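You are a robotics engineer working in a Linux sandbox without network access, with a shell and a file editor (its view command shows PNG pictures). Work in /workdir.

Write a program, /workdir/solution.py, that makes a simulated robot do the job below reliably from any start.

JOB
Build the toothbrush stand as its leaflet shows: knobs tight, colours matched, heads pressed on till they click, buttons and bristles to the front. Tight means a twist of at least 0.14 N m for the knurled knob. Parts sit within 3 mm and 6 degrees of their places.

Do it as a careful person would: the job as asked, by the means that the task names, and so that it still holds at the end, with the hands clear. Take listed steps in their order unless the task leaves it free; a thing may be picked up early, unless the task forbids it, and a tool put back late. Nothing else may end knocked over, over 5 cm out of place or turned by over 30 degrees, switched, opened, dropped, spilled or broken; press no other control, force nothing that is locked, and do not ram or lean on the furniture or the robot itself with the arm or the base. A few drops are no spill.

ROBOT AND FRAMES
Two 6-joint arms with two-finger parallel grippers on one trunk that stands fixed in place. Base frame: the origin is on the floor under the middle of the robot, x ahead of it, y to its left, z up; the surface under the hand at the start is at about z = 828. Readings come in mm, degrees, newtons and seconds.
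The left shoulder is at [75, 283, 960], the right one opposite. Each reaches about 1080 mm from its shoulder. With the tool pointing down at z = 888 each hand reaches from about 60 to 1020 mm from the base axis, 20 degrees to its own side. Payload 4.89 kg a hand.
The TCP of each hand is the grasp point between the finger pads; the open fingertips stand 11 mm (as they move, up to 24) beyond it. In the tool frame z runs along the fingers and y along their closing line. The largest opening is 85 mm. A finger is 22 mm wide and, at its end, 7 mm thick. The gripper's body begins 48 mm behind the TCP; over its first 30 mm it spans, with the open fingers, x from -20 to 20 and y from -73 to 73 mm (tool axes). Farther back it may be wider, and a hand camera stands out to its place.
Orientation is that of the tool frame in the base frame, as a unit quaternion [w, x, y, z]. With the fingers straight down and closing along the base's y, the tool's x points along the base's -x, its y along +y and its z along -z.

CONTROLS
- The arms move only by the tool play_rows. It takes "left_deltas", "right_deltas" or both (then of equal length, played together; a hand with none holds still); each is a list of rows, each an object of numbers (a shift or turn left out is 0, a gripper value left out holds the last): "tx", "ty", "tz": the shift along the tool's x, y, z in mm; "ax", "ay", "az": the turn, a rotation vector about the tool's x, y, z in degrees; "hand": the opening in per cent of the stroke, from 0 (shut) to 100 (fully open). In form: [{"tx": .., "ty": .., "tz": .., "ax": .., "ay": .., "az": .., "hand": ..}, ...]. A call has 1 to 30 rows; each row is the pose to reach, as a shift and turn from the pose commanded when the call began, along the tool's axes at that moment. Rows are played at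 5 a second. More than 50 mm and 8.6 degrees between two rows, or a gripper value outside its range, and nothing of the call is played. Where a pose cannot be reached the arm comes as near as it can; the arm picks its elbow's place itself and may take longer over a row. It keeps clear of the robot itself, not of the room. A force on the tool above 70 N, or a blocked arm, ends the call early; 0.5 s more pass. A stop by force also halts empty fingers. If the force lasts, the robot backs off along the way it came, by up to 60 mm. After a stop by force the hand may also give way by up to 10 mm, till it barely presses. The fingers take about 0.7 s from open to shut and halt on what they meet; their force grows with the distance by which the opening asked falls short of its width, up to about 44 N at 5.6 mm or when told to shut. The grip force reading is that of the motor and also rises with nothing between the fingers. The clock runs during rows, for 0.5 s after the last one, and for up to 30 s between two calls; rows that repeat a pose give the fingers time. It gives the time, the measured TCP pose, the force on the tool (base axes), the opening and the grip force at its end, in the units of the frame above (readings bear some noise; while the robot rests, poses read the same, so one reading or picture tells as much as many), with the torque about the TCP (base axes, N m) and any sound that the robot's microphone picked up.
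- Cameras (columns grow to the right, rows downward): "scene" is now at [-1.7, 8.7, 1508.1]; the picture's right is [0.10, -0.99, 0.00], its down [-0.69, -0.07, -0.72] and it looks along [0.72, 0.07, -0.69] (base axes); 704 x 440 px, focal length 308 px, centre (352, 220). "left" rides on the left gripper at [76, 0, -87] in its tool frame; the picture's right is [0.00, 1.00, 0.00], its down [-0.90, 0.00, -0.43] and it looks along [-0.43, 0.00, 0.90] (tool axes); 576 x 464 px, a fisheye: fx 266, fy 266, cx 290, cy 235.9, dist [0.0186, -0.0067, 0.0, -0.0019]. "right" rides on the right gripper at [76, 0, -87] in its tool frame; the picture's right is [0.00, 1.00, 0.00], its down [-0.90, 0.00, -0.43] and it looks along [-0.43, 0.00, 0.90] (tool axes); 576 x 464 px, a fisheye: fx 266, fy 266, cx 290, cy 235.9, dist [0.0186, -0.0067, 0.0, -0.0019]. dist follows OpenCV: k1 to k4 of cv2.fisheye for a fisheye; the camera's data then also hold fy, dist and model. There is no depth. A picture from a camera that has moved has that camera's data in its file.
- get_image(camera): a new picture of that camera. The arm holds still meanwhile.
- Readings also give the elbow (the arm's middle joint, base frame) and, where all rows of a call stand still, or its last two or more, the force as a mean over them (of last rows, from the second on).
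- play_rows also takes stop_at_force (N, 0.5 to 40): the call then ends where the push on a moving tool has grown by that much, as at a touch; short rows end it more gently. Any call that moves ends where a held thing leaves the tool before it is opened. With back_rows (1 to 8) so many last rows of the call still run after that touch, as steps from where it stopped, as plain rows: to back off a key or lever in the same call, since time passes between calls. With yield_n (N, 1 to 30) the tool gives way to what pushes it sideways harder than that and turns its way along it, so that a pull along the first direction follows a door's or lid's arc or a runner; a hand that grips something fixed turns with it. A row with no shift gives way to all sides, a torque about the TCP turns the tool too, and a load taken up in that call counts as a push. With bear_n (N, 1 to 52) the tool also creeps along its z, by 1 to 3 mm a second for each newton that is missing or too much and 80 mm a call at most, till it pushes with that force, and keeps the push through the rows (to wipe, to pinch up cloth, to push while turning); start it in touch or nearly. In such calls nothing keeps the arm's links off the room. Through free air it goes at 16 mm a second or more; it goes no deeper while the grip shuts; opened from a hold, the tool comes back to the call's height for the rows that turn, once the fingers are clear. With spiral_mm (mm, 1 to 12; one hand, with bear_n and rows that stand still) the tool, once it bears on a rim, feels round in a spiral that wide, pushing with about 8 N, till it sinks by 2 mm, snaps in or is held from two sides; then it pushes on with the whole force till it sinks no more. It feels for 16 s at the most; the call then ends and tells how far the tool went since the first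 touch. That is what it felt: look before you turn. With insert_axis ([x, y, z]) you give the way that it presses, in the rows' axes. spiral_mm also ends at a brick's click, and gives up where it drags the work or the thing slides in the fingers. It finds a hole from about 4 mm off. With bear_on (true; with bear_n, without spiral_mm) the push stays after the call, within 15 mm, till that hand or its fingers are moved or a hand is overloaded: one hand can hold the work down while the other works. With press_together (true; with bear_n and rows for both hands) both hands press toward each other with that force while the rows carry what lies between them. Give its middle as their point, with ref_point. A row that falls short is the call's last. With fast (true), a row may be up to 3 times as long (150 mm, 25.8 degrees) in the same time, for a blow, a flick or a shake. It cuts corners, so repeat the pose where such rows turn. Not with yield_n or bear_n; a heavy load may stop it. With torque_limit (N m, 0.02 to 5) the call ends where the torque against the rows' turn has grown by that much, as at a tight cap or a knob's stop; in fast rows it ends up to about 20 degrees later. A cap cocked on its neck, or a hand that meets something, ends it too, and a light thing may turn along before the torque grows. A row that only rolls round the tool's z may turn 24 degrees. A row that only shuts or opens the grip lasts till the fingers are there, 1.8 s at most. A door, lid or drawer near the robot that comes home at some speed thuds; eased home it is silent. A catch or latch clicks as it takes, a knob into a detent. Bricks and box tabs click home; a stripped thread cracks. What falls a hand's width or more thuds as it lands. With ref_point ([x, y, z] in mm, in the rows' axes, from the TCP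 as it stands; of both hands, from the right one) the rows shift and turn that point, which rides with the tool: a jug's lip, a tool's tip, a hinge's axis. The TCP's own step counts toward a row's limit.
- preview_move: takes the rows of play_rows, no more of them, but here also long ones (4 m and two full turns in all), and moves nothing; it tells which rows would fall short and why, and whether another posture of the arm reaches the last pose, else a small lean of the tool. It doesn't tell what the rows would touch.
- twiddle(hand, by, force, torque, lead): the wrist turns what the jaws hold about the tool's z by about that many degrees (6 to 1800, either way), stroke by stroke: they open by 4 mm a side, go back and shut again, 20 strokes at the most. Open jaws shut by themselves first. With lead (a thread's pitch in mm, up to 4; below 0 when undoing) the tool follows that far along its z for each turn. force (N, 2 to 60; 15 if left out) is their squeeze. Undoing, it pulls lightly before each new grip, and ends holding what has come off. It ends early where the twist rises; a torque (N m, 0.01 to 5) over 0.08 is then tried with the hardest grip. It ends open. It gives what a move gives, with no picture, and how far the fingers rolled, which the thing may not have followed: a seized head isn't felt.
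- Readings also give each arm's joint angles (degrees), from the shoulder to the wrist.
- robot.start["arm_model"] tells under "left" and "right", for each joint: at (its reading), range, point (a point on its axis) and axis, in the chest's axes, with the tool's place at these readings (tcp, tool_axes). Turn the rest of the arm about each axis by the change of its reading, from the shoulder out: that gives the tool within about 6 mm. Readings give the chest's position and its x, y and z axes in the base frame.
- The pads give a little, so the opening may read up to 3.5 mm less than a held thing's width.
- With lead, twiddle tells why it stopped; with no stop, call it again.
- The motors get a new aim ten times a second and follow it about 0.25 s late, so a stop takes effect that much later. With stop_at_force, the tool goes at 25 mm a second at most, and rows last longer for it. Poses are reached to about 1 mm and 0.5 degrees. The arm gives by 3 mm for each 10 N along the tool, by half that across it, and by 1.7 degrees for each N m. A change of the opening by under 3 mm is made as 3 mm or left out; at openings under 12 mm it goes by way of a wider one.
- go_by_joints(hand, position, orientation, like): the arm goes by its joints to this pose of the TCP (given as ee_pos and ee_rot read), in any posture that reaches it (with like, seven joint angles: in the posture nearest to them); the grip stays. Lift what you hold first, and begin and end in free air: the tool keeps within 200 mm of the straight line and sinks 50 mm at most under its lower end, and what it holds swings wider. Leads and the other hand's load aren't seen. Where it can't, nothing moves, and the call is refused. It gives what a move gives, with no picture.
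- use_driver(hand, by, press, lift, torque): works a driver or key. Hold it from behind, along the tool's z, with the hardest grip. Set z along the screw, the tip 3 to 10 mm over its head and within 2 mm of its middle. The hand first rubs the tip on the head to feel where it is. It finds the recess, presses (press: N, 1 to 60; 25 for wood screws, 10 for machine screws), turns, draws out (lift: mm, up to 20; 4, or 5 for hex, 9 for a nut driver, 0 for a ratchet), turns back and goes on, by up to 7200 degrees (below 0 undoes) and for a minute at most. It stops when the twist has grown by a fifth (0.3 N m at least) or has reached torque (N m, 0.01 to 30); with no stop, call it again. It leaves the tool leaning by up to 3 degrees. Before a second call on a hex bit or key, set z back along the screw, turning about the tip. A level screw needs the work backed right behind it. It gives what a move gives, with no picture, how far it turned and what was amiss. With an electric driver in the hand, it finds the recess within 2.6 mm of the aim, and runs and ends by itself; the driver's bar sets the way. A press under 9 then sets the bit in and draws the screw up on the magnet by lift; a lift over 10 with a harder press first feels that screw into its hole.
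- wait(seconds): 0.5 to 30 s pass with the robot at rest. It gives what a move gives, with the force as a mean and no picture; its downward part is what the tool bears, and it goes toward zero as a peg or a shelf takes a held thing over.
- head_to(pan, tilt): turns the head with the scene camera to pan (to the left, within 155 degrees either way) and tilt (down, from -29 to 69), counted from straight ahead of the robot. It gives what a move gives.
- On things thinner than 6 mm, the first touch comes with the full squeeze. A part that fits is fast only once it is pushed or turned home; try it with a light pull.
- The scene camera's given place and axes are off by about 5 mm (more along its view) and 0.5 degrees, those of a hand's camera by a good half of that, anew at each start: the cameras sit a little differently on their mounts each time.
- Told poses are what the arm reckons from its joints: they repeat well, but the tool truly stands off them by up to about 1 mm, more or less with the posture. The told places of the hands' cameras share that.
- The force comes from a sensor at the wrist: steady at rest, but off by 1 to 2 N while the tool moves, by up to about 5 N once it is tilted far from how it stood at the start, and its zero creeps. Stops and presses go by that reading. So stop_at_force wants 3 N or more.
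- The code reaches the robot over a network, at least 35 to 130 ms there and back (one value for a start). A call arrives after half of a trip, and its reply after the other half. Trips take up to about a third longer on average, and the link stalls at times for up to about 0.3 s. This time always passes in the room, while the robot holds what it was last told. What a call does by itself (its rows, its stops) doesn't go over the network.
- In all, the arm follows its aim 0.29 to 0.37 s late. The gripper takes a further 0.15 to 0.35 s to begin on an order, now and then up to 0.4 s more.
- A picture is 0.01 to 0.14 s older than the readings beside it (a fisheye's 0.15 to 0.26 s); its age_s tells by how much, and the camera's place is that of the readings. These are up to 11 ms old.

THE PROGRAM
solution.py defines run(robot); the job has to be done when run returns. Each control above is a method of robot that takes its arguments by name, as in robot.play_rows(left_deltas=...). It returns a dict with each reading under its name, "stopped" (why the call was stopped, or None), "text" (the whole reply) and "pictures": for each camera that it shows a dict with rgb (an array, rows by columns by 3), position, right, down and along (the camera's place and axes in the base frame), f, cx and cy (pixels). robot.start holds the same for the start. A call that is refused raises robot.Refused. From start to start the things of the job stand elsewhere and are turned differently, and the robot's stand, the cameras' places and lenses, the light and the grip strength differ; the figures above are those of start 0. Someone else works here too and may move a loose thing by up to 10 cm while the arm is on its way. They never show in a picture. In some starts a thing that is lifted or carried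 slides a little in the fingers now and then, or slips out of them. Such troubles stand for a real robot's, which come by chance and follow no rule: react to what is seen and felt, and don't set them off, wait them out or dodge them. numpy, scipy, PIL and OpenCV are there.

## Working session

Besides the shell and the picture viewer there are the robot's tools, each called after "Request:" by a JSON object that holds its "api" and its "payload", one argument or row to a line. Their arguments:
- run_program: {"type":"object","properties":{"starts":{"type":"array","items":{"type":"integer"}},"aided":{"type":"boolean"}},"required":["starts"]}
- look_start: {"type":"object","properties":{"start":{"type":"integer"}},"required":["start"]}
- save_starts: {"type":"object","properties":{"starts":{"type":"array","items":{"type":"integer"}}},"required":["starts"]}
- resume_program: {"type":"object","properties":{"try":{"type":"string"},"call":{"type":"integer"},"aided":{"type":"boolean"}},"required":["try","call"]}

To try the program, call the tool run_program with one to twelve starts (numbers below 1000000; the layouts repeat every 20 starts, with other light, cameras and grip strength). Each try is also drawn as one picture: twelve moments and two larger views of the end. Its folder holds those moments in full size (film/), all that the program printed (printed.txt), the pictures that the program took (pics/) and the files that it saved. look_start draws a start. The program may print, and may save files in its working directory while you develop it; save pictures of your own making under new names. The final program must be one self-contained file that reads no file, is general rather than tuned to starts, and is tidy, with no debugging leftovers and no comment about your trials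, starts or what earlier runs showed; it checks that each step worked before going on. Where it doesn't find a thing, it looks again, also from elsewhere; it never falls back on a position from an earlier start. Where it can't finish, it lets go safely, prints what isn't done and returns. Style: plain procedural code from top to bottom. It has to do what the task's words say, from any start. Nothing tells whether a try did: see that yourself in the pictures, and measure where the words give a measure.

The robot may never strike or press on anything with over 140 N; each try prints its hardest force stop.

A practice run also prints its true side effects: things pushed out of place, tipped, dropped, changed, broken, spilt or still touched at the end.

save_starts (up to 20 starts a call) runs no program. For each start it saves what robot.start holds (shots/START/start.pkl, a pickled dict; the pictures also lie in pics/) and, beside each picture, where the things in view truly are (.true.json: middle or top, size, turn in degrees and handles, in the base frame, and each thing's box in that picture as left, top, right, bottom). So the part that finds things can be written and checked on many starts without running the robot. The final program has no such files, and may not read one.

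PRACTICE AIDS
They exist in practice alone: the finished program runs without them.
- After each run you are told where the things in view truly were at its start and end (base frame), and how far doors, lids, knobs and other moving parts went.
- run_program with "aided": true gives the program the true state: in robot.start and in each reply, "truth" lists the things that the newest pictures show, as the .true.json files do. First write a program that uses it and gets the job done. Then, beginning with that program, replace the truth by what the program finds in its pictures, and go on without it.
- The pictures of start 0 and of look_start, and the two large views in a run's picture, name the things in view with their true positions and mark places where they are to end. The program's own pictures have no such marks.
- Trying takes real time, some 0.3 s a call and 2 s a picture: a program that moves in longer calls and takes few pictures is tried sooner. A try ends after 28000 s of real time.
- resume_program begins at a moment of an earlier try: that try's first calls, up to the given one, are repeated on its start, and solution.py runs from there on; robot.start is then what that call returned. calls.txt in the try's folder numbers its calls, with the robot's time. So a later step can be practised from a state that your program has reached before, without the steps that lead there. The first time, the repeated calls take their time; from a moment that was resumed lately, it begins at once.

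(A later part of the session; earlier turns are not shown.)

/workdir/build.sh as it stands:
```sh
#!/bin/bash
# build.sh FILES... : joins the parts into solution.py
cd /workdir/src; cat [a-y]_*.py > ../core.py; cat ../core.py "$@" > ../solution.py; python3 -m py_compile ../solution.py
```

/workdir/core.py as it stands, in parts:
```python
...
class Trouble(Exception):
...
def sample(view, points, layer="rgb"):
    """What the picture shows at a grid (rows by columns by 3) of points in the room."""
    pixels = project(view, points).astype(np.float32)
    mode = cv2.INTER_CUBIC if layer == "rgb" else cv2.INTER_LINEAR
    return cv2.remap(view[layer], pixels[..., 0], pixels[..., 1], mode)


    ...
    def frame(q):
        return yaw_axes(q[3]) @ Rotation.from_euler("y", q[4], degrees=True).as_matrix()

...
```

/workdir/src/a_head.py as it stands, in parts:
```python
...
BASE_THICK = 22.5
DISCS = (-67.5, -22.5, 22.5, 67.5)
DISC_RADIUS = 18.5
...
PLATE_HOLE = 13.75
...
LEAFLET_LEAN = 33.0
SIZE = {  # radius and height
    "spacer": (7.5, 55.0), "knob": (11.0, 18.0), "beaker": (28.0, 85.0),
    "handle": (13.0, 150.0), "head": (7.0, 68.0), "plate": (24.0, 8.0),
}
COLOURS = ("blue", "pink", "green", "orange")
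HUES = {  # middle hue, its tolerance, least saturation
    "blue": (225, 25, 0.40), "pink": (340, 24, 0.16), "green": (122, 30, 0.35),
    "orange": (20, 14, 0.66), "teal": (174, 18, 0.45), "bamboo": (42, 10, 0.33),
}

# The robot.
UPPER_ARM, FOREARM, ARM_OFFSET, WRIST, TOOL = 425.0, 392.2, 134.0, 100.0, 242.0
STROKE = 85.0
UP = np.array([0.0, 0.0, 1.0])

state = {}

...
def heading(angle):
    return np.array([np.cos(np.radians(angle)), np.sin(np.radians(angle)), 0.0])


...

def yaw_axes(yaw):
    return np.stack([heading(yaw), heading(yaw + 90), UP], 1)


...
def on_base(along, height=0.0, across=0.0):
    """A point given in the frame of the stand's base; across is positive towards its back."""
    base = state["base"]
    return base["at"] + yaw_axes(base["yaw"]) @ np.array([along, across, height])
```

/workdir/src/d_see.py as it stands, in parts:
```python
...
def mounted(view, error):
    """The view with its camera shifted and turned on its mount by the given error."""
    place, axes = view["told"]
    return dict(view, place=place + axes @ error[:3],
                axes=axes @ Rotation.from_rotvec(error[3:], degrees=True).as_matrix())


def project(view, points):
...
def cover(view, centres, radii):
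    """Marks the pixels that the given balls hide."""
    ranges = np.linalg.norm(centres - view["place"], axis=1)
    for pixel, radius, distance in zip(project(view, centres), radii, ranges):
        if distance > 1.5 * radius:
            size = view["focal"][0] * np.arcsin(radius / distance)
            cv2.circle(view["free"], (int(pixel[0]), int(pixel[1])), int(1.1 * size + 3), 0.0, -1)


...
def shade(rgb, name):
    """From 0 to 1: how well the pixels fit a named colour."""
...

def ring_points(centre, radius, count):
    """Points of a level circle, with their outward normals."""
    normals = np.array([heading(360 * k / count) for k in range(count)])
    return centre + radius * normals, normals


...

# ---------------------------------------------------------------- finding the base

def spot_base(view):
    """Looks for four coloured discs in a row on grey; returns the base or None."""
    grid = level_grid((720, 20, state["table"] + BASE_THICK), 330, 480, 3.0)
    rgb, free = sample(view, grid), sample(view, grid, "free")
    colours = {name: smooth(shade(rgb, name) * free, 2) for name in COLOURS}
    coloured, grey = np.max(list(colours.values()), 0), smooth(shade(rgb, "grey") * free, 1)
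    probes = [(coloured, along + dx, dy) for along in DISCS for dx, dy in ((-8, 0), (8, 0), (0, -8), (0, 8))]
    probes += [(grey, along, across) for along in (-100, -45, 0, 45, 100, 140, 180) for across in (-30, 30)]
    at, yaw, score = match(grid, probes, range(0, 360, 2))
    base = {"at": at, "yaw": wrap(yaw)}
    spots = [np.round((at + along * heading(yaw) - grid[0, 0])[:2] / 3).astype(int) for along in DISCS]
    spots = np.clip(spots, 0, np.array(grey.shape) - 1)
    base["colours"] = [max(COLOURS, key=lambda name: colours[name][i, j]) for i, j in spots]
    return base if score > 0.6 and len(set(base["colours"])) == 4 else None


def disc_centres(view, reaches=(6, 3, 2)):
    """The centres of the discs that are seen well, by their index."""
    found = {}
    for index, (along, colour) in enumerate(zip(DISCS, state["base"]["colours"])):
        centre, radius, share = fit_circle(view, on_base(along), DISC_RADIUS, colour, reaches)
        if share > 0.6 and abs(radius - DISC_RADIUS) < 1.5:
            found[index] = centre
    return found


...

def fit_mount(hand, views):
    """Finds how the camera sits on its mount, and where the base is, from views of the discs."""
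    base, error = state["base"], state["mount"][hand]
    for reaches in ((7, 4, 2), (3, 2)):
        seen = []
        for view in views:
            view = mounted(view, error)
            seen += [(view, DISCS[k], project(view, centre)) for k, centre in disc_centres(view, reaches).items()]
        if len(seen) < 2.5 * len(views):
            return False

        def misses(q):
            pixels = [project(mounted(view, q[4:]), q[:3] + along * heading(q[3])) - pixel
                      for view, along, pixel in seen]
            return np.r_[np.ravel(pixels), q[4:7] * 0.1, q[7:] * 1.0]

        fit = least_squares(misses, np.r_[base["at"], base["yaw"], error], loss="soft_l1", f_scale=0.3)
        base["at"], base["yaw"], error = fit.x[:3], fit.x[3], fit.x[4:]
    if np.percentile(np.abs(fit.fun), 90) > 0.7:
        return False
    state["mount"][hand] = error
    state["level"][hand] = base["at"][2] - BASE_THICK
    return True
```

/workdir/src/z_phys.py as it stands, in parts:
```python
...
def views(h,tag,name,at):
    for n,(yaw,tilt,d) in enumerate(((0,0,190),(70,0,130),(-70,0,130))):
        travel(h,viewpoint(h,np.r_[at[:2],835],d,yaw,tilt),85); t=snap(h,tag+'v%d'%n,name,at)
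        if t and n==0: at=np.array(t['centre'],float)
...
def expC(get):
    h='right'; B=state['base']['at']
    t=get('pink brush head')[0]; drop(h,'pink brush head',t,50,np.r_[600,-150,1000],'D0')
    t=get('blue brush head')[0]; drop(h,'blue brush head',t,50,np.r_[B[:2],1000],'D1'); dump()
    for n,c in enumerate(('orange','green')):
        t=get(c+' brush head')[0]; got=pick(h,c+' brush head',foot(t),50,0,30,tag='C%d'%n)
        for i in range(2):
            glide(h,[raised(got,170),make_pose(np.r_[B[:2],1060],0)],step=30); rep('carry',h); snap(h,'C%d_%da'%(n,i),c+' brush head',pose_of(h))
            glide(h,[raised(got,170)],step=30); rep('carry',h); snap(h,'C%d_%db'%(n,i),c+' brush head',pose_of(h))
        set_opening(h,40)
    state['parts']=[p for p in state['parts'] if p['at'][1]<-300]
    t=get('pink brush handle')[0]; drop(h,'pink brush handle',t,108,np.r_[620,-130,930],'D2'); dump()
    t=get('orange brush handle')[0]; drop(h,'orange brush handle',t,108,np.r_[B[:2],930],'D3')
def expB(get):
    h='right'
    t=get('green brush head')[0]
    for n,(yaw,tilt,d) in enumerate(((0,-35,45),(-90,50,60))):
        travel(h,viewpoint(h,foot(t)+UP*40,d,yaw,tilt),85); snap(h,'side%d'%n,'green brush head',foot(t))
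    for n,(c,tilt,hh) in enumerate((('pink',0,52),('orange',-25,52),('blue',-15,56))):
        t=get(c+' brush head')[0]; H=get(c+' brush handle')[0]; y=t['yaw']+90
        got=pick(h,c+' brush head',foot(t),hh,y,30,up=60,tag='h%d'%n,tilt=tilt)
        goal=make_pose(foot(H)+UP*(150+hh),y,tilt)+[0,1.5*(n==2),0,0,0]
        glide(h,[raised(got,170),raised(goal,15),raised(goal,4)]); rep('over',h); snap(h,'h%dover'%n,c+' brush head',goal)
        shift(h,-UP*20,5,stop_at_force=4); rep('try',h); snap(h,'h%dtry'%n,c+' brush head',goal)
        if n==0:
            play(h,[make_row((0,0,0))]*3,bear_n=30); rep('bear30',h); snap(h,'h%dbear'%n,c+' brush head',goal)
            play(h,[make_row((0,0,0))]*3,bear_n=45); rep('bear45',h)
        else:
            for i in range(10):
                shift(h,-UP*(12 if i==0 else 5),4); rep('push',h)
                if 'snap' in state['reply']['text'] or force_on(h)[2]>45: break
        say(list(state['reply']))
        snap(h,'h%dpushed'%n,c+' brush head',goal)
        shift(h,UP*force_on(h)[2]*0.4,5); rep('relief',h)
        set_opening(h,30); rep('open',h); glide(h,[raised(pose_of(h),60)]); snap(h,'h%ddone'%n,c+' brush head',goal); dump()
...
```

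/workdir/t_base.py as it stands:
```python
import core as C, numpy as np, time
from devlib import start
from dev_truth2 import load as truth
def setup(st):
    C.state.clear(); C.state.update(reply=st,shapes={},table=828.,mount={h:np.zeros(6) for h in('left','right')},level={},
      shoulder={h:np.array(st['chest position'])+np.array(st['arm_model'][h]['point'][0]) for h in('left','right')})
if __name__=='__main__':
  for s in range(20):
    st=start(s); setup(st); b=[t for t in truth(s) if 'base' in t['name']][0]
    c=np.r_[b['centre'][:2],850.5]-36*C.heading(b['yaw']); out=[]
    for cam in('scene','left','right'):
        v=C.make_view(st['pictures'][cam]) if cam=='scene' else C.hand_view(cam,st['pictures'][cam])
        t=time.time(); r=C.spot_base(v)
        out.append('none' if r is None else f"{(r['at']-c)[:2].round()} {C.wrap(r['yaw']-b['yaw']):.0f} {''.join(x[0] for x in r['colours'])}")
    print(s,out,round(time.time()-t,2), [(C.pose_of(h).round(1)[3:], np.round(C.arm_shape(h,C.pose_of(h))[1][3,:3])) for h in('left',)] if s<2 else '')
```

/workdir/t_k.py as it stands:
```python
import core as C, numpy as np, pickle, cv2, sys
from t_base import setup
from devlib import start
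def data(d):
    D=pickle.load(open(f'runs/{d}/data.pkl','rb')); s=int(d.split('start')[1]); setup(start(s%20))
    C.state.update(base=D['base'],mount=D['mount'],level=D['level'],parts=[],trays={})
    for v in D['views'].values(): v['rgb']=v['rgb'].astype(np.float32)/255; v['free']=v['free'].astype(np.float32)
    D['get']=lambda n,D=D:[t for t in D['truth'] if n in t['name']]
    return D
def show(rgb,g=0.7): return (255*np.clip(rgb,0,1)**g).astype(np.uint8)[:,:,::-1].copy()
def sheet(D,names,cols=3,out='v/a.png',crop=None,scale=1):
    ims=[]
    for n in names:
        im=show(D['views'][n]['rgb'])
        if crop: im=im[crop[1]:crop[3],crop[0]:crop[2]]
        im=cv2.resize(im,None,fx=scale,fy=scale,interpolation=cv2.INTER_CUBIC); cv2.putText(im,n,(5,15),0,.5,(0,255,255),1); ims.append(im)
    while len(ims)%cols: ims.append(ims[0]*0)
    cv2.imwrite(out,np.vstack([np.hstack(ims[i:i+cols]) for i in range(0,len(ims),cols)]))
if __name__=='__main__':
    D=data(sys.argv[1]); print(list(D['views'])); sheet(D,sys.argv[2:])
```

View /workdir/v/a.png

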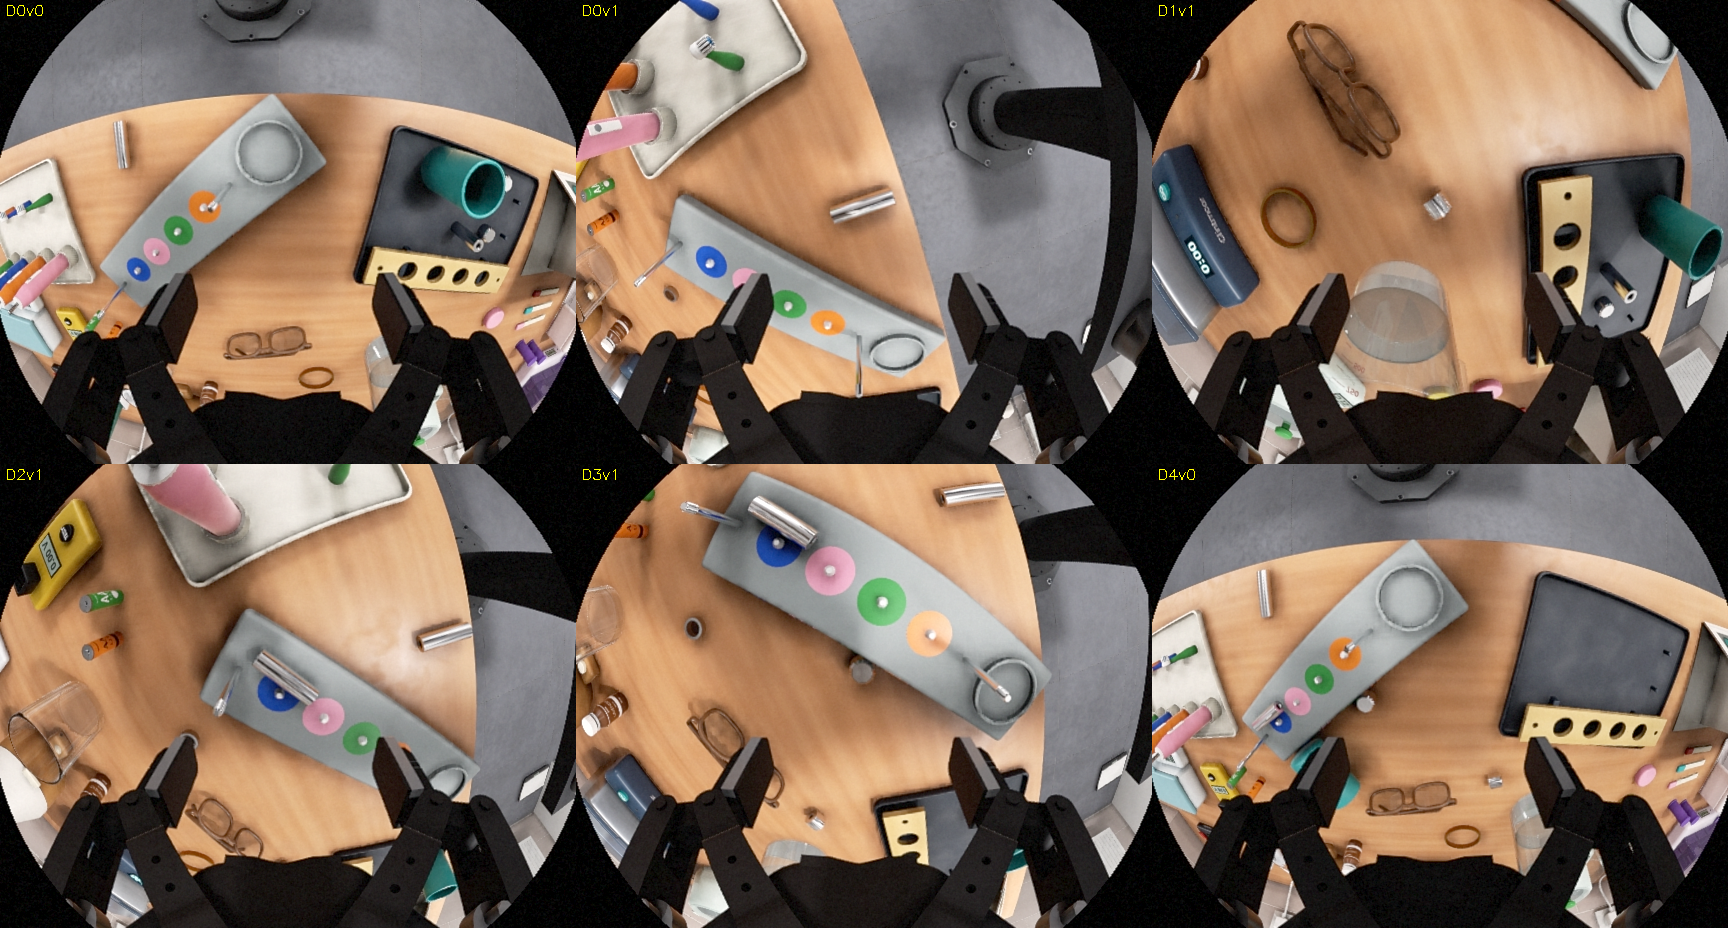

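```bash
cd /workdir; cat > t_prof.py <<'E'
from t_k import *
def side(v,foot,H,R,res=6,axis=C.UP):
    d=v['place']-foot; d-=axis*(d@axis); d/=np.linalg.norm(d); s=np.cross(axis,d)
    h=np.arange(H+8,-8,-1/res); w=np.arange(-R,R,1/res)
    im=show(C.sample(v,foot+h[:,None,None]*axis+w[None,:,None]*s))
    for g in range(0,int(H)+8,10): y=int((H+8-g)*res); cv2.line(im,(0,y),(12,y),(0,0,255),1); cv2.putText(im,str(g),(14,y+4),0,.4,(0,0,255),1)
    for g in range(-int(R)//5*5+5,int(R),5): x=int((g+R)*res); cv2.line(im,(x,0),(x,10),(0,0,255),1); 
    return im
if __name__=='__main__':
    D=data('010_start18'); ims=[]
    def ft(v,n): t=[t for t in v['truth'] if n in t['name']][0]; return np.array(t['centre'])-[0,0,t['size'][2]/2]
    for vn,n in (('side0','green brush head'),('side0','blue brush head'),('h1pre','orange brush head'),('h2pre','blue brush head')):
        v=D['views'][vn]; ims.append(side(v,ft(v,n),68,16,11))
    v=D['views']['side0']; ims.append(side(v,ft(v,'pink brush handle'),150,24,5.56)[:924])
    v=D['views']['h2over']; ims.append(side(v,ft(v,'green brush handle'),150,24,5.56)[:924])
    h=min(len(i) for i in ims); cv2.imwrite('v/a.png',np.hstack([i[:h] for i in ims]))
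E
python3 t_prof.py
```

```text
(no output)
```

View /workdir/v/a.png

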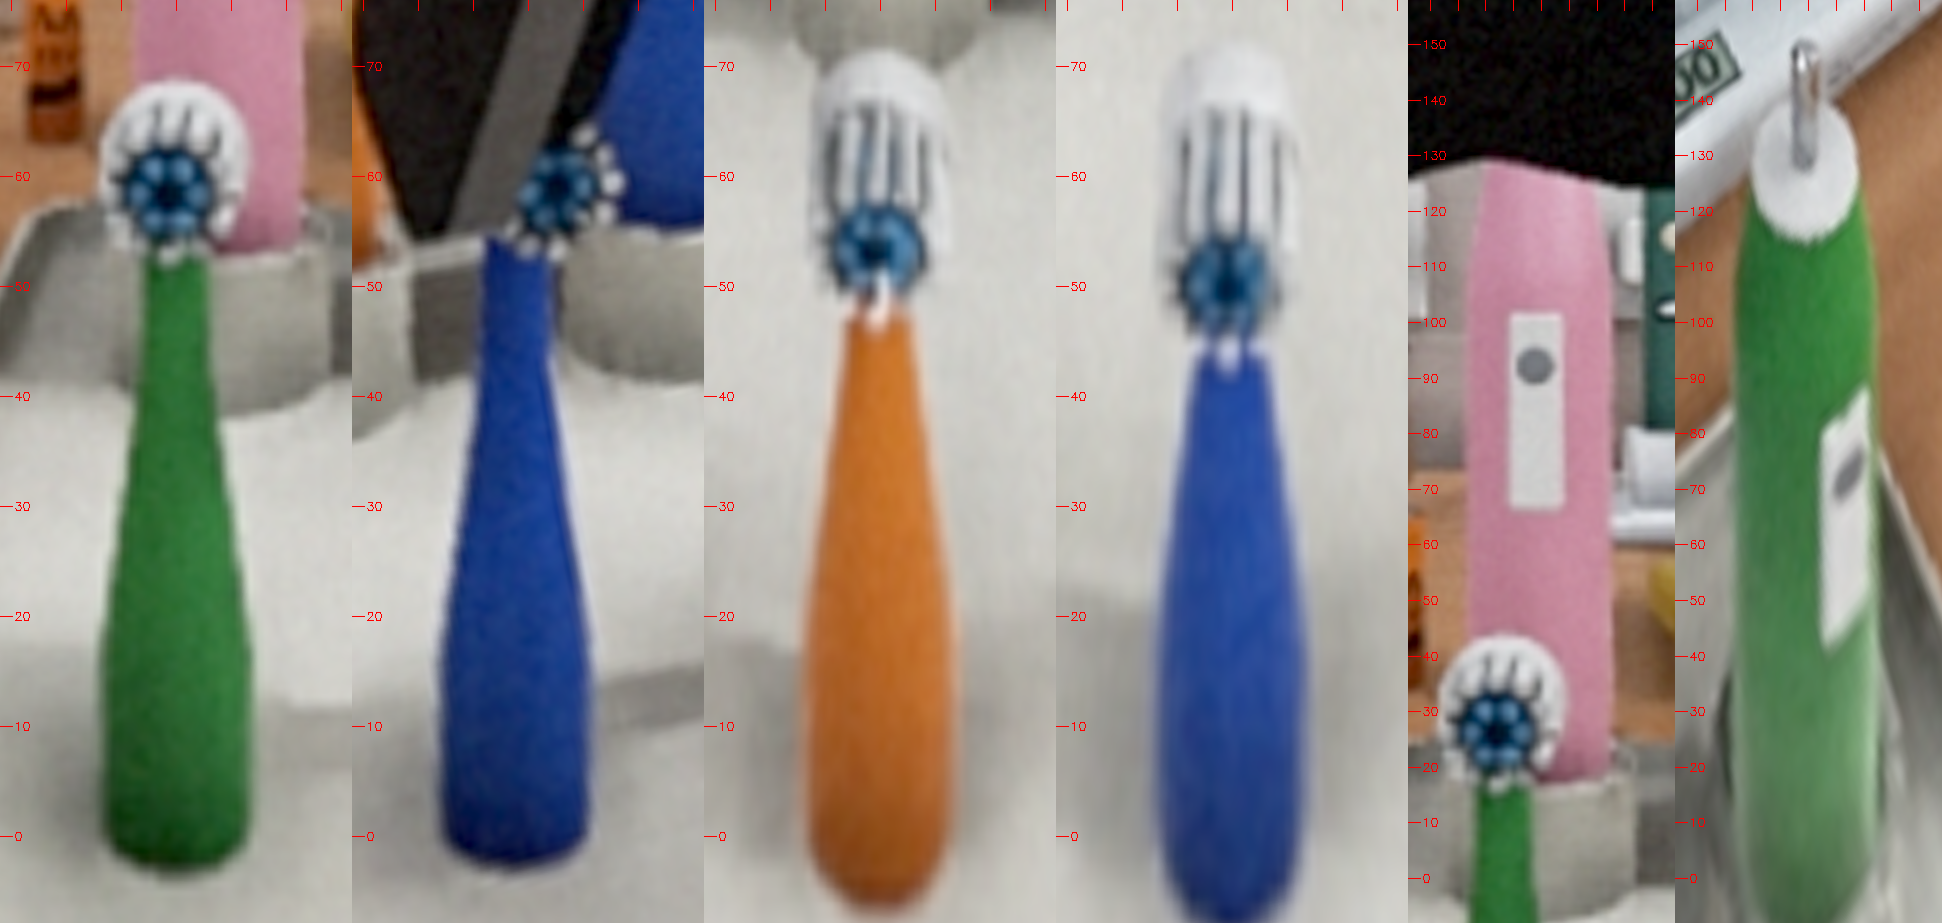

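```bash
cd /workdir; python3 - <<'E'
from t_prof import *
ims=[]
D=data('010_start17')
for vn in ('D4pre','D4held','D4shut'):
    v=D['views'][vn]; ims.append(show(v['rgb'])[60:440,130:450])
D=data('010_start8')
for vn in ('Kpre','Kshut','Kheld','Kover','Ks0','S0pre','S0shut','S1shut','S1over'):
    v=D['views'][vn]; ims.append(cv2.resize(show(v['rgb'])[180:370,210:370],None,fx=2,fy=2,interpolation=cv2.INTER_CUBIC))
cv2.imwrite('v/a.png',np.vstack([np.hstack(ims[:6]),np.hstack(ims[6:])]))
E
```

```text
(no output)
```

View /workdir/v/a.png

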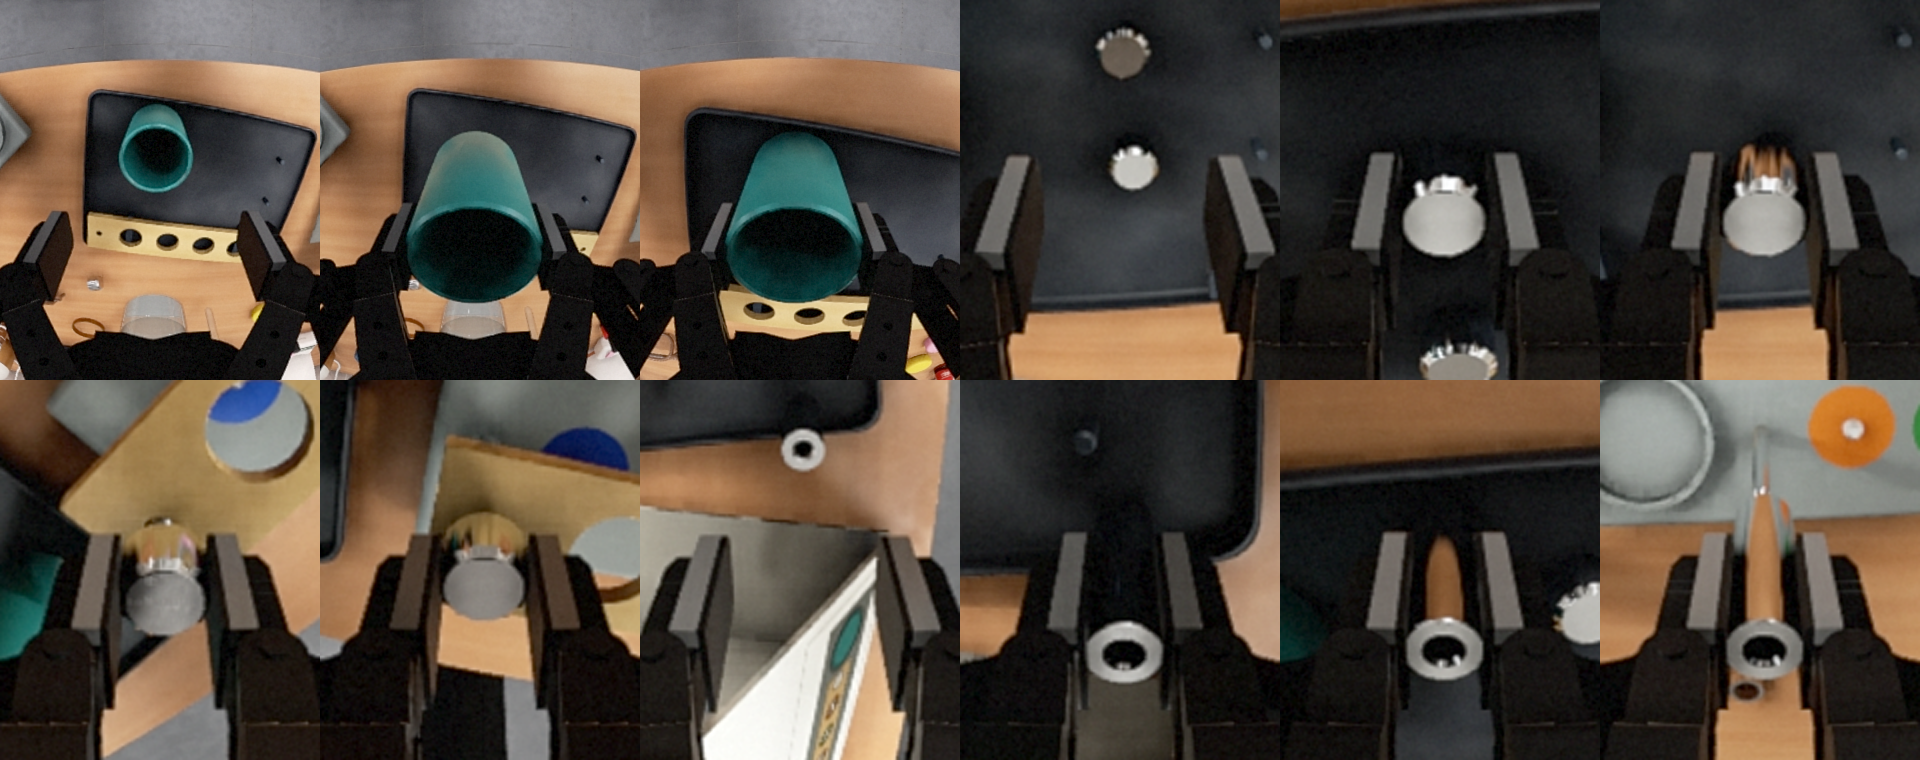

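```bash
cd /workdir; mkdir -p old; cp -r src old/src1; python3 - <<'E'
s=open('src/a_head.py').read()
a=s.index('SIZE = {'); b=s.index('# The robot.')
s=s[:a]+'''SIZE = {  # radius and height
    "spacer": (7.5, 55.0), "knob": (11.0, 18.0), "beaker": (28.0, 85.0),
    "handle": (13.0, 150.0), "head": (6.8, 68.0), "plate": (24.0, 8.0),
}
PROFILE = {  # heights and radii of the coloured bodies
    "handle": ((0, 13.0), (108, 13.0), (129, 9.5)),
    "head": ((0, 6.4), (14, 6.8), (30, 4.7), (42, 3.3), (50, 2.9)),
    "beaker": ((0, 28.0), (85, 28.0)),
}
COLOURS = ("blue", "pink", "green", "orange")
HUES = {  # middle hue, its tolerance, least saturation
    "blue": (225, 25, 0.40), "pink": (340, 24, 0.16), "green": (122, 30, 0.28),
    "orange": (20, 14, 0.70), "teal": (174, 18, 0.35), "bamboo": (42, 10, 0.33), "wood": (25, 9, 0.33),
}

'''+s[b:]
s=s.replace('''def yaw_axes(yaw):''','''def bearing(vector):
    return np.degrees(np.arctan2(vector[1], vector[0]))


def unit(vectors):
    return vectors / (np.linalg.norm(vectors, axis=-1, keepdims=True) + 1e-9)


def yaw_axes(yaw):''')
open('src/a_head.py','w').write(s)

s=open('src/d_see.py').read()
s=s[:s.index('def ring_points(')]
s=s.replace("int(1.1 * size + 3)","int(size + 1)")
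s+='''
# ---------------------------------------------------------------- fitting outlines
# An outline is a list of strands: (points, tangents, outward, colour inside, colour outside or None).

def circle(centre, radius, count, axes=np.eye(3)):
    """Points, tangents and outward directions of a circle about the third of the axes."""
    angles = np.arange(count) * 2 * np.pi / count
    outward = np.outer(np.cos(angles), axes[:, 0]) + np.outer(np.sin(angles), axes[:, 1])
    return centre + radius * outward, np.cross(axes[:, 2], outward), outward


def find_edges(view, strand, reach):
    """Looks across a strand for its edge in the picture.

    Returns the directions searched, how far off the edge lies, where it was found and where
    the strand is in sight at all.
    """
    points, tangents, outward, inside, outside = strand
    normals = unit(np.cross(tangents, points - view["place"]))
    normals *= np.sign((normals * outward).sum(1, keepdims=True) + 1e-9)
    step = np.linalg.norm(points - view["place"], axis=1).mean() / view["focal"][0] / 4
    half = int(reach / step) + 1
    steps = np.arange(-half - 14, half + 15) * step
    grid = points[:, None] + normals[:, None] * steps[None, :, None]
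    rgb = cv2.blur(sample(view, grid), (3, 1))
    within = cv2.blur(shade(rgb, inside).astype(np.float32), (9, 1))
    beyond = 1 - within if outside is None else cv2.blur(shade(rgb, outside).astype(np.float32), (9, 1))
    tried, rows = np.arange(14, 2 * half + 15), np.arange(len(points))[:, None]
    contrast = np.linalg.norm(rgb[:, tried + 5] - rgb[:, tried - 5], axis=2)
    merit = within[:, tried - 7] * beyond[:, tried + 7]
    best = ((merit * np.minimum(contrast, 0.3)) * (1 - 0.3 * np.abs(steps[tried]) / reach)).argmax(1)[:, None]
    near = best + 14 + np.arange(-9, 10)
    change = (rgb[rows, best + 24] - rgb[rows, best + 4])
    slope = ((rgb[rows, near + 1] - rgb[rows, near - 1]) * change).sum(2)
    weight = np.maximum(slope - 0.4 * slope.max(1, keepdims=True), 0) + 1e-9
    in_sight = sample(view, points[None], "free")[0] > 0.5
    found = in_sight & (merit[rows, best][:, 0] > 0.3) & (contrast[rows, best][:, 0] > 0.04)
    return normals, (weight * steps[near]).sum(1) / weight.sum(1), found, in_sight


def fit_outline(views, outline, at, axes, play, reaches, frame=np.eye(3)):
    """Shifts and turns a thing till outline(view, at, axes) lies on the edges in the views.

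    play tells how far it may well shift along, and turn about, the axes of the frame.
    Returns its place, its axes, the share of the outline in sight that fits, and how many points do.
    """
    firmness = 1 / np.maximum(np.r_[play[:3], np.radians(play[3:])], 1e-4) ** 2
    total = np.zeros(6)
    for reach in reaches:
        rows, misses, pixel, sighted = [], [], [], 0
        for view in views:
            for strand in outline(view, at, axes):
                if len(strand[0]):
                    normals, offsets, found, in_sight = find_edges(view, strand, reach)
                    rows.append(np.c_[normals @ frame, np.cross(strand[0] - at, normals) @ frame][found])
                    misses.append(offsets[found])
                    pixel.append(np.linalg.norm(strand[0][found] - view["place"], axis=1) / view["focal"][0])
                    sighted += in_sight.sum()
        if sum(map(len, misses)) < 6:
            return at, axes, 0.0, 0
        rows, misses, pixel = np.concatenate(rows), np.concatenate(misses), np.concatenate(pixel)
        move = np.zeros(6)
        for scale in (1.0, 0.5, 0.3, 0.2, 0.2):
            weight = 1 / (1 + ((misses - rows @ move) / np.maximum(scale * reach, 0.4 * pixel)) ** 2) / pixel ** 2
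            move = np.linalg.solve(rows.T @ (weight[:, None] * rows) + np.diag(firmness),
                                   rows.T @ (weight * misses) - firmness * total)
        total += move
        at, axes = at + frame @ move[:3], Rotation.from_rotvec(frame @ move[3:]).as_matrix() @ axes
    fitting = int((np.abs(misses - rows @ move) < 0.25 + 0.7 * pixel).sum())
    return at, axes, fitting / sighted, fitting


def base_outline(view, at, axes):
    return [circle(at + along * axes[:, 0], DISC_RADIUS, 48, axes) + (colour, "grey")
            for along, colour in zip(DISCS, state["base"]["colours"])]


def plate_outline(view, at, axes):
    """The plate's edges: of each wall the upper or the lower one, whichever borders on the background."""
    sides = [((along, side * 24.0, 0), (1, 0, 0), (0, side, 0)) for along in range(-112, 113, 7) for side in (-1, 1)]
    sides += [((side * 120.0, across, 0), (0, 1, 0), (side, 0, 0)) for across in range(-18, 19, 3) for side in (-1, 1)]
    for along in DISCS:
        rim, tangents, outward = circle(np.array([along, 0, 0]), PLATE_HOLE, 24)
        sides += list(zip(rim, tangents, -outward))
    points, tangents, outward = np.moveaxis(np.array(sides, float), 1, 0) @ axes.T
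    wall_hidden = ((view["place"] - at - points) * outward).sum(1, keepdims=True) < 0
    return [(at + points + wall_hidden * SIZE["plate"][1] * axes[:, 2], tangents, outward, "bamboo", None)]


def body_outline(part):
    """The outline of a handle, head or beaker, which are turned shapes."""
    profile = np.array(PROFILE[part["kind"]], float)
    heights = np.arange(1.5, profile[-1, 0], profile[-1, 0] / 25)
    radii = np.interp(heights, *profile.T)
    slopes = np.interp(heights + 0.5, *profile.T) - np.interp(heights - 0.5, *profile.T)

    def outline(view, at, axes):
        axis, sight = axes[:, 2], view["place"] - at
        level, aside = sight @ axis, sight - (sight @ axis) * axis
        cosine = (radii - slopes * (heights - level)) / (np.linalg.norm(aside) + 1e-6)
        shown = np.abs(cosine) < 1
        strands = []
        for side in (-1, 1):
            outward = np.outer(cosine[shown], unit(aside)) + np.outer(
                side * np.sqrt(1 - cosine[shown] ** 2), np.cross(axis, unit(aside)))
            points = at + np.outer(heights[shown], axis) + radii[shown, None] * outward
            strands.append((points, axis + slopes[shown, None] * outward, outward))
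        for end, way in ((0, -1), (-1, 1))[:1 if part["kind"] == "head" else 2]:
            height, radius = profile[end]
            points, tangents, outward = circle(at + height * axis, radius, int(radius) + 20, axes)
            wall_seen = ((view["place"] - points) * (outward - slopes[end] * axis)).sum(1) > 0
            face_seen = way * (level - height) > 0 and (part["kind"] != "handle" or end == 0)
            keep = wall_seen != face_seen
            strands.append((points[keep], tangents[keep], outward[keep] if face_seen else 0 * outward[keep] + way * axis))
        return [tuple(np.concatenate(pieces) for pieces in zip(*strands)) + (part["colour"], None)]

    return outline


def top_outline(part):
    """The outline of the shiny top of a spacer or knob."""
    def outline(view, at, axes):
        top = at + SIZE[part["kind"]][1] * axes[:, 2]
        if part["kind"] == "knob":
            points, tangents, outward = circle(top, 9.8, 48, axes)
            far = outward @ unit(view["place"] - top) < 0.15
            return [(points[far], tangents[far], outward[far], "grey", None)]
        points, tangents, outward = circle(top, 3.7, 16, axes)
        return [circle(top, 7.4, 32, axes) + ("grey", None), (points, tangents, -outward, "grey", None)]

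    return outline


def outline_of(part):
    if part["kind"] == "plate":
        return plate_outline
    return body_outline(part) if part["kind"] in PROFILE else top_outline(part)
'''
old=open('old/src1/d_see.py').read()
s+='''

# ---------------------------------------------------------------- finding the base

'''+old[old.index('def spot_base('):old.index('def disc_centres(')]+'''def fit_mount(hand, views):
    """Finds how the camera sits on its mount, and where the base is, from views of the discs."""
    base, error = state["base"], state["mount"][hand]
    for reaches in ((8, 4, 2), (3, 1.5)):
        seen = []
        for view in views:
            view = mounted(view, error)
            for along, colour in zip(DISCS, base["colours"]):
                centre, _, _, count = fit_outline(
                    [view], lambda view, at, axes: [circle(at, DISC_RADIUS, 48) + (colour, "grey")],
                    on_base(along), np.eye(3), (20, 20, 0, 0, 0, 0), reaches)
                if count > 32:
                    seen.append((view, along, project(view, centre)))
        if len(seen) < 2.5 * len(views):
            return False

        def misses(q):
            pixels = [project(mounted(view, q[4:]), q[:3] + along * heading(q[3])) - pixel
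                      for view, along, pixel in seen]
            return np.r_[np.ravel(pixels), q[4:7] * 0.1, q[7:] * 1.0]

        fit = least_squares(misses, np.r_[base["at"], base["yaw"], error], loss="soft_l1", f_scale=0.3)
        base["at"], base["yaw"], error = fit.x[:3], fit.x[3], fit.x[4:]
    if np.percentile(np.abs(fit.fun), 90) > 0.7:
        return False
    state["mount"][hand] = error
    state["table"] = base["at"][2] - BASE_THICK
    return True
'''
open('src/d_see.py','w').write(s)
E
./build.sh z_none.py; cat > t_fit.py <<'E'
from t_k import *
import time
def tpart(t):
    n=t['name']; kind=[k for k in ('spacer','knob','beaker','handle','head','plate') if k in n]
    if not kind or 'tray' in n: return None
    kind=kind[0]; colour={'beaker':'teal'}.get(kind,n.split()[0])
    if t['tilt']>3: return None
    return dict(kind=kind,colour=colour,at=np.array(t['centre'])-[0,0,C.SIZE[kind][1]/2],yaw=t['yaw'])
def draw(v,outline,at,axes,reach=2,k=3):
    im=cv2.resize(show(v['rgb']),None,fx=k,fy=k,interpolation=cv2.INTER_CUBIC); P=[]
    for s in outline(v,at,axes):
        n,o,f,sight=C.find_edges(v,s,reach)
        for p,q,ok in zip(C.project(v,s[0]),C.project(v,s[0]+n*o[:,None]),f):
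            cv2.circle(im,tuple(((p+.5)*k).astype(int)),1,(0,0,255),-1); P.append((p+.5)*k)
            if ok: cv2.circle(im,tuple(((q+.5)*k).astype(int)),1,(0,255,255),-1)
    c=np.clip((np.min(P,0)+np.max(P,0))/2,240,np.array(im.shape[1::-1])-240).astype(int); return im[c[1]-240:c[1]+240,c[0]-190:c[0]+190]
if __name__=='__main__':
  ims=[]
  for d in sys.argv[1].split(','):
    D=data(d)
    for n,v in D['views'].items():
        if not any(n.endswith(e) for e in('pre','shut','held','over')): continue
        ps=[p for p in map(tpart,v['truth']) if p]
        tcp=v['tool'][0]; p=min(ps,key=lambda p:np.linalg.norm((p['at']+C.UP*C.SIZE[p['kind']][1]*.7-tcp)*[1,1,.05]))
        if len(sys.argv)>2 and p['kind'] not in sys.argv[2]: continue
        out=[]; t=time.time()
        for play in ((10,10,0,0,0,0),(10,10,10,10,10,10 if p['kind']=='plate' else 0)):
            at,A,share,cnt=C.fit_outline([v],C.outline_of(p),p['at']+[1.5,-1.5,0],C.yaw_axes(p['yaw']),play,(5,3,1.5))
            out.append(f"{(at-p['at']).round(1)} lean {np.degrees(A[:2,2]).round(1)} sh {share:.2f} n {cnt}")
            if play[2]==0: im=draw(v,C.outline_of(p),at,A); cv2.putText(im,n,(5,15),0,.5,(0,255,0),1); ims.append(im)
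        print(d[-2:],n,p['kind'],p['colour'],*out,f'{time.time()-t:.2f}',sep=' | ')
  ims=ims[::max(1,len(ims)//10)][:10]
  while len(ims)%5: ims.append(ims[0]*0)
  cv2.imwrite('v/a.png',np.vstack([np.hstack(ims[i:i+5]) for i in range(0,len(ims),5)]))
E
python3 t_fit.py 009_start12,010_start18,010_start17 handle,head,beaker
```

```text
12 | H0pre | handle | pink | [1.1 0.  0. ] lean [0. 0.] sh 0.73 n 59 | [ 2.6 -0.3  6. ] lean [-1.6  0.2] sh 0.85 n 69 | 0.04
12 | H0shut | handle | pink | [3.6 0.2 0. ] lean [ 0. -0.] sh 0.53 n 33 | [4.9 0.9 9. ] lean [-4.3 -0.7] sh 0.77 n 43 | 0.04
12 | H0held | handle | pink | [ 2.1  0.4 -0. ] lean [-0. -0.] sh 0.53 n 33 | [2.4 1.2 6.1] lean [-2.7 -0.7] sh 0.77 n 44 | 0.04
12 | H1pre | handle | blue | [ 0.5 -0.4 -0. ] lean [0. 0.] sh 0.42 n 36 | [ 0.4 -6.8 10.2] lean [0.1 3.5] sh 0.66 n 53 | 0.03
12 | H1shut | handle | blue | [ 1.8 -0.3 -0. ] lean [ 0. -0.] sh 0.22 n 13 | [  0.6 -11.3   6.1] lean [0.5 5.4] sh 0.59 n 30 | 0.04
12 | H1held | handle | blue | [ 1.1 -0.   0. ] lean [ 0. -0.] sh 0.32 n 18 | [-1.4 -9.5 11.2] lean [1.1 5.3] sh 0.53 n 27 | 0.04
12 | H1over | handle | blue | [ 1.  -0.7 -0. ] lean [0. 0.] sh 0.47 n 27 | [ 5.5 -3.6  3.9] lean [-2.   1.7] sh 0.55 n 24 | 0.03
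12 | H2pre | handle | green | [ 1.5 -0.1 -0. ] lean [-0.  0.] sh 0.28 n 23 | [  0.3 -12.4   0.5] lean [0.4 5.4] sh 0.73 n 60 | 0.04
12 | H2shut | handle | green | [ 1.1 -0.7 -0. ] lean [-0.  0.] sh 0.21 n 13 | [ 0.7 -8.9 -4.4] lean [0.  1.6] sh 0.71 n 47 | 0.04
12 | H2held | handle | green | [ 1.  -1.3 -0. ] lean [-0.  0.] sh 0.29 n 18 | [ 0.2 -7.  -5.6] lean [0.2 0.1] sh 0.49 n 33 | 0.04
12 | H2over | handle | green | [ 0.7 -0.3 -0. ] lean [-0.  0.] sh 0.35 n 22 | [ 0.3 -6.2 -6.2] lean [ 0.2 -0.1] sh 0.70 n 47 | 0.04
18 | h0pre | head | pink | [1.5 0.7 0. ] lean [0. 0.] sh 0.60 n 37 | [-2.   0.4 10.1] lean [-2.4  0.9] sh 0.75 n 46 | 0.03
18 | h0shut | head | pink | [ 1.5 -0.3  0. ] lean [ 0. -0.] sh 0.54 n 26 | [-1.8 -0.1  6.3] lean [2.3 0.1] sh 0.58 n 22 | 0.02
18 | h0held | head | pink | [1.2 0.2 0. ] lean [ 0. -0.] sh 0.44 n 21 | [-3.   0.8  8.4] lean [-4.3 -2.1] sh 0.64 n 29 | 0.02
18 | h0over | head | pink | [ 1.1 -0.6  0. ] lean [ 0. -0.] sh 0.44 n 22 | [-3.3  0.1  9.5] lean [-15.5  -1.8] sh 0.81 n 29 | 0.03
18 | h1pre | head | orange | [1.7 0.1 0. ] lean [0. 0.] sh 0.90 n 56 | [0.3 0.1 2. ] lean [0.9 0.1] sh 0.89 n 55 | 0.02
18 | h1shut | head | orange | [1.5 0.3 0. ] lean [0. 0.] sh 0.82 n 50 | [-1.8  0.3  3. ] lean [2.3 0.3] sh 0.81 n 46 | 0.03
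18 | h1held | head | orange | [2.1 0.3 0. ] lean [0. 0.] sh 0.73 n 44 | [-2.9  0.3  4.9] lean [-0.5  0.8] sh 0.77 n 43 | 0.02
18 | h1over | head | orange | [1.  0.6 0. ] lean [0. 0.] sh 0.63 n 37 | [-3.4  0.6  4.5] lean [-1.8  0.2] sh 0.75 n 42 | 0.03
18 | h2pre | head | blue | [1.3 0.1 0. ] lean [0. 0.] sh 0.89 n 55 | [-0.6  0.1  3.7] lean [-0.1  0.2] sh 0.90 n 56 | 0.03
18 | h2shut | head | blue | [1.1 0.1 0. ] lean [ 0. -0.] sh 0.78 n 46 | [-1.1  0.2  2.6] lean [ 3.1 -0. ] sh 0.72 n 41 | 0.04
18 | h2held | head | blue | [1.1 0.7 0. ] lean [ 0. -0.] sh 0.69 n 40 | [-2.   0.8  4. ] lean [1.9 0.3] sh 0.70 n 39 | 0.04
18 | h2over | head | blue | [ 1. -0.  0.] lean [0. 0.] sh 0.47 n 29 | [-6.9 -0.1 10.2] lean [3.  2.3] sh 0.82 n 41 | 0.04
17 | D4pre | beaker | teal | [0.1 0.  0. ] lean [-0.  0.] sh 1.00 n 98 | [ 0.1 -0.   0.6] lean [-0.2  0.1] sh 1.00 n 98 | 0.03
17 | D4shut | beaker | teal | [ 0.8 -0.2  0. ] lean [0. 0.] sh 0.90 n 65 | [ 0.6 -0.4  0.7] lean [-0.4  0.2] sh 0.90 n 65 | 0.03
17 | D4held | beaker | teal | [-0.6 -0.3 -0. ] lean [-0. -0.] sh 0.37 n 26 | [-0.3 -0.1 -1.4] lean [1.9 0.3] sh 0.46 n 33 | 0.03
```

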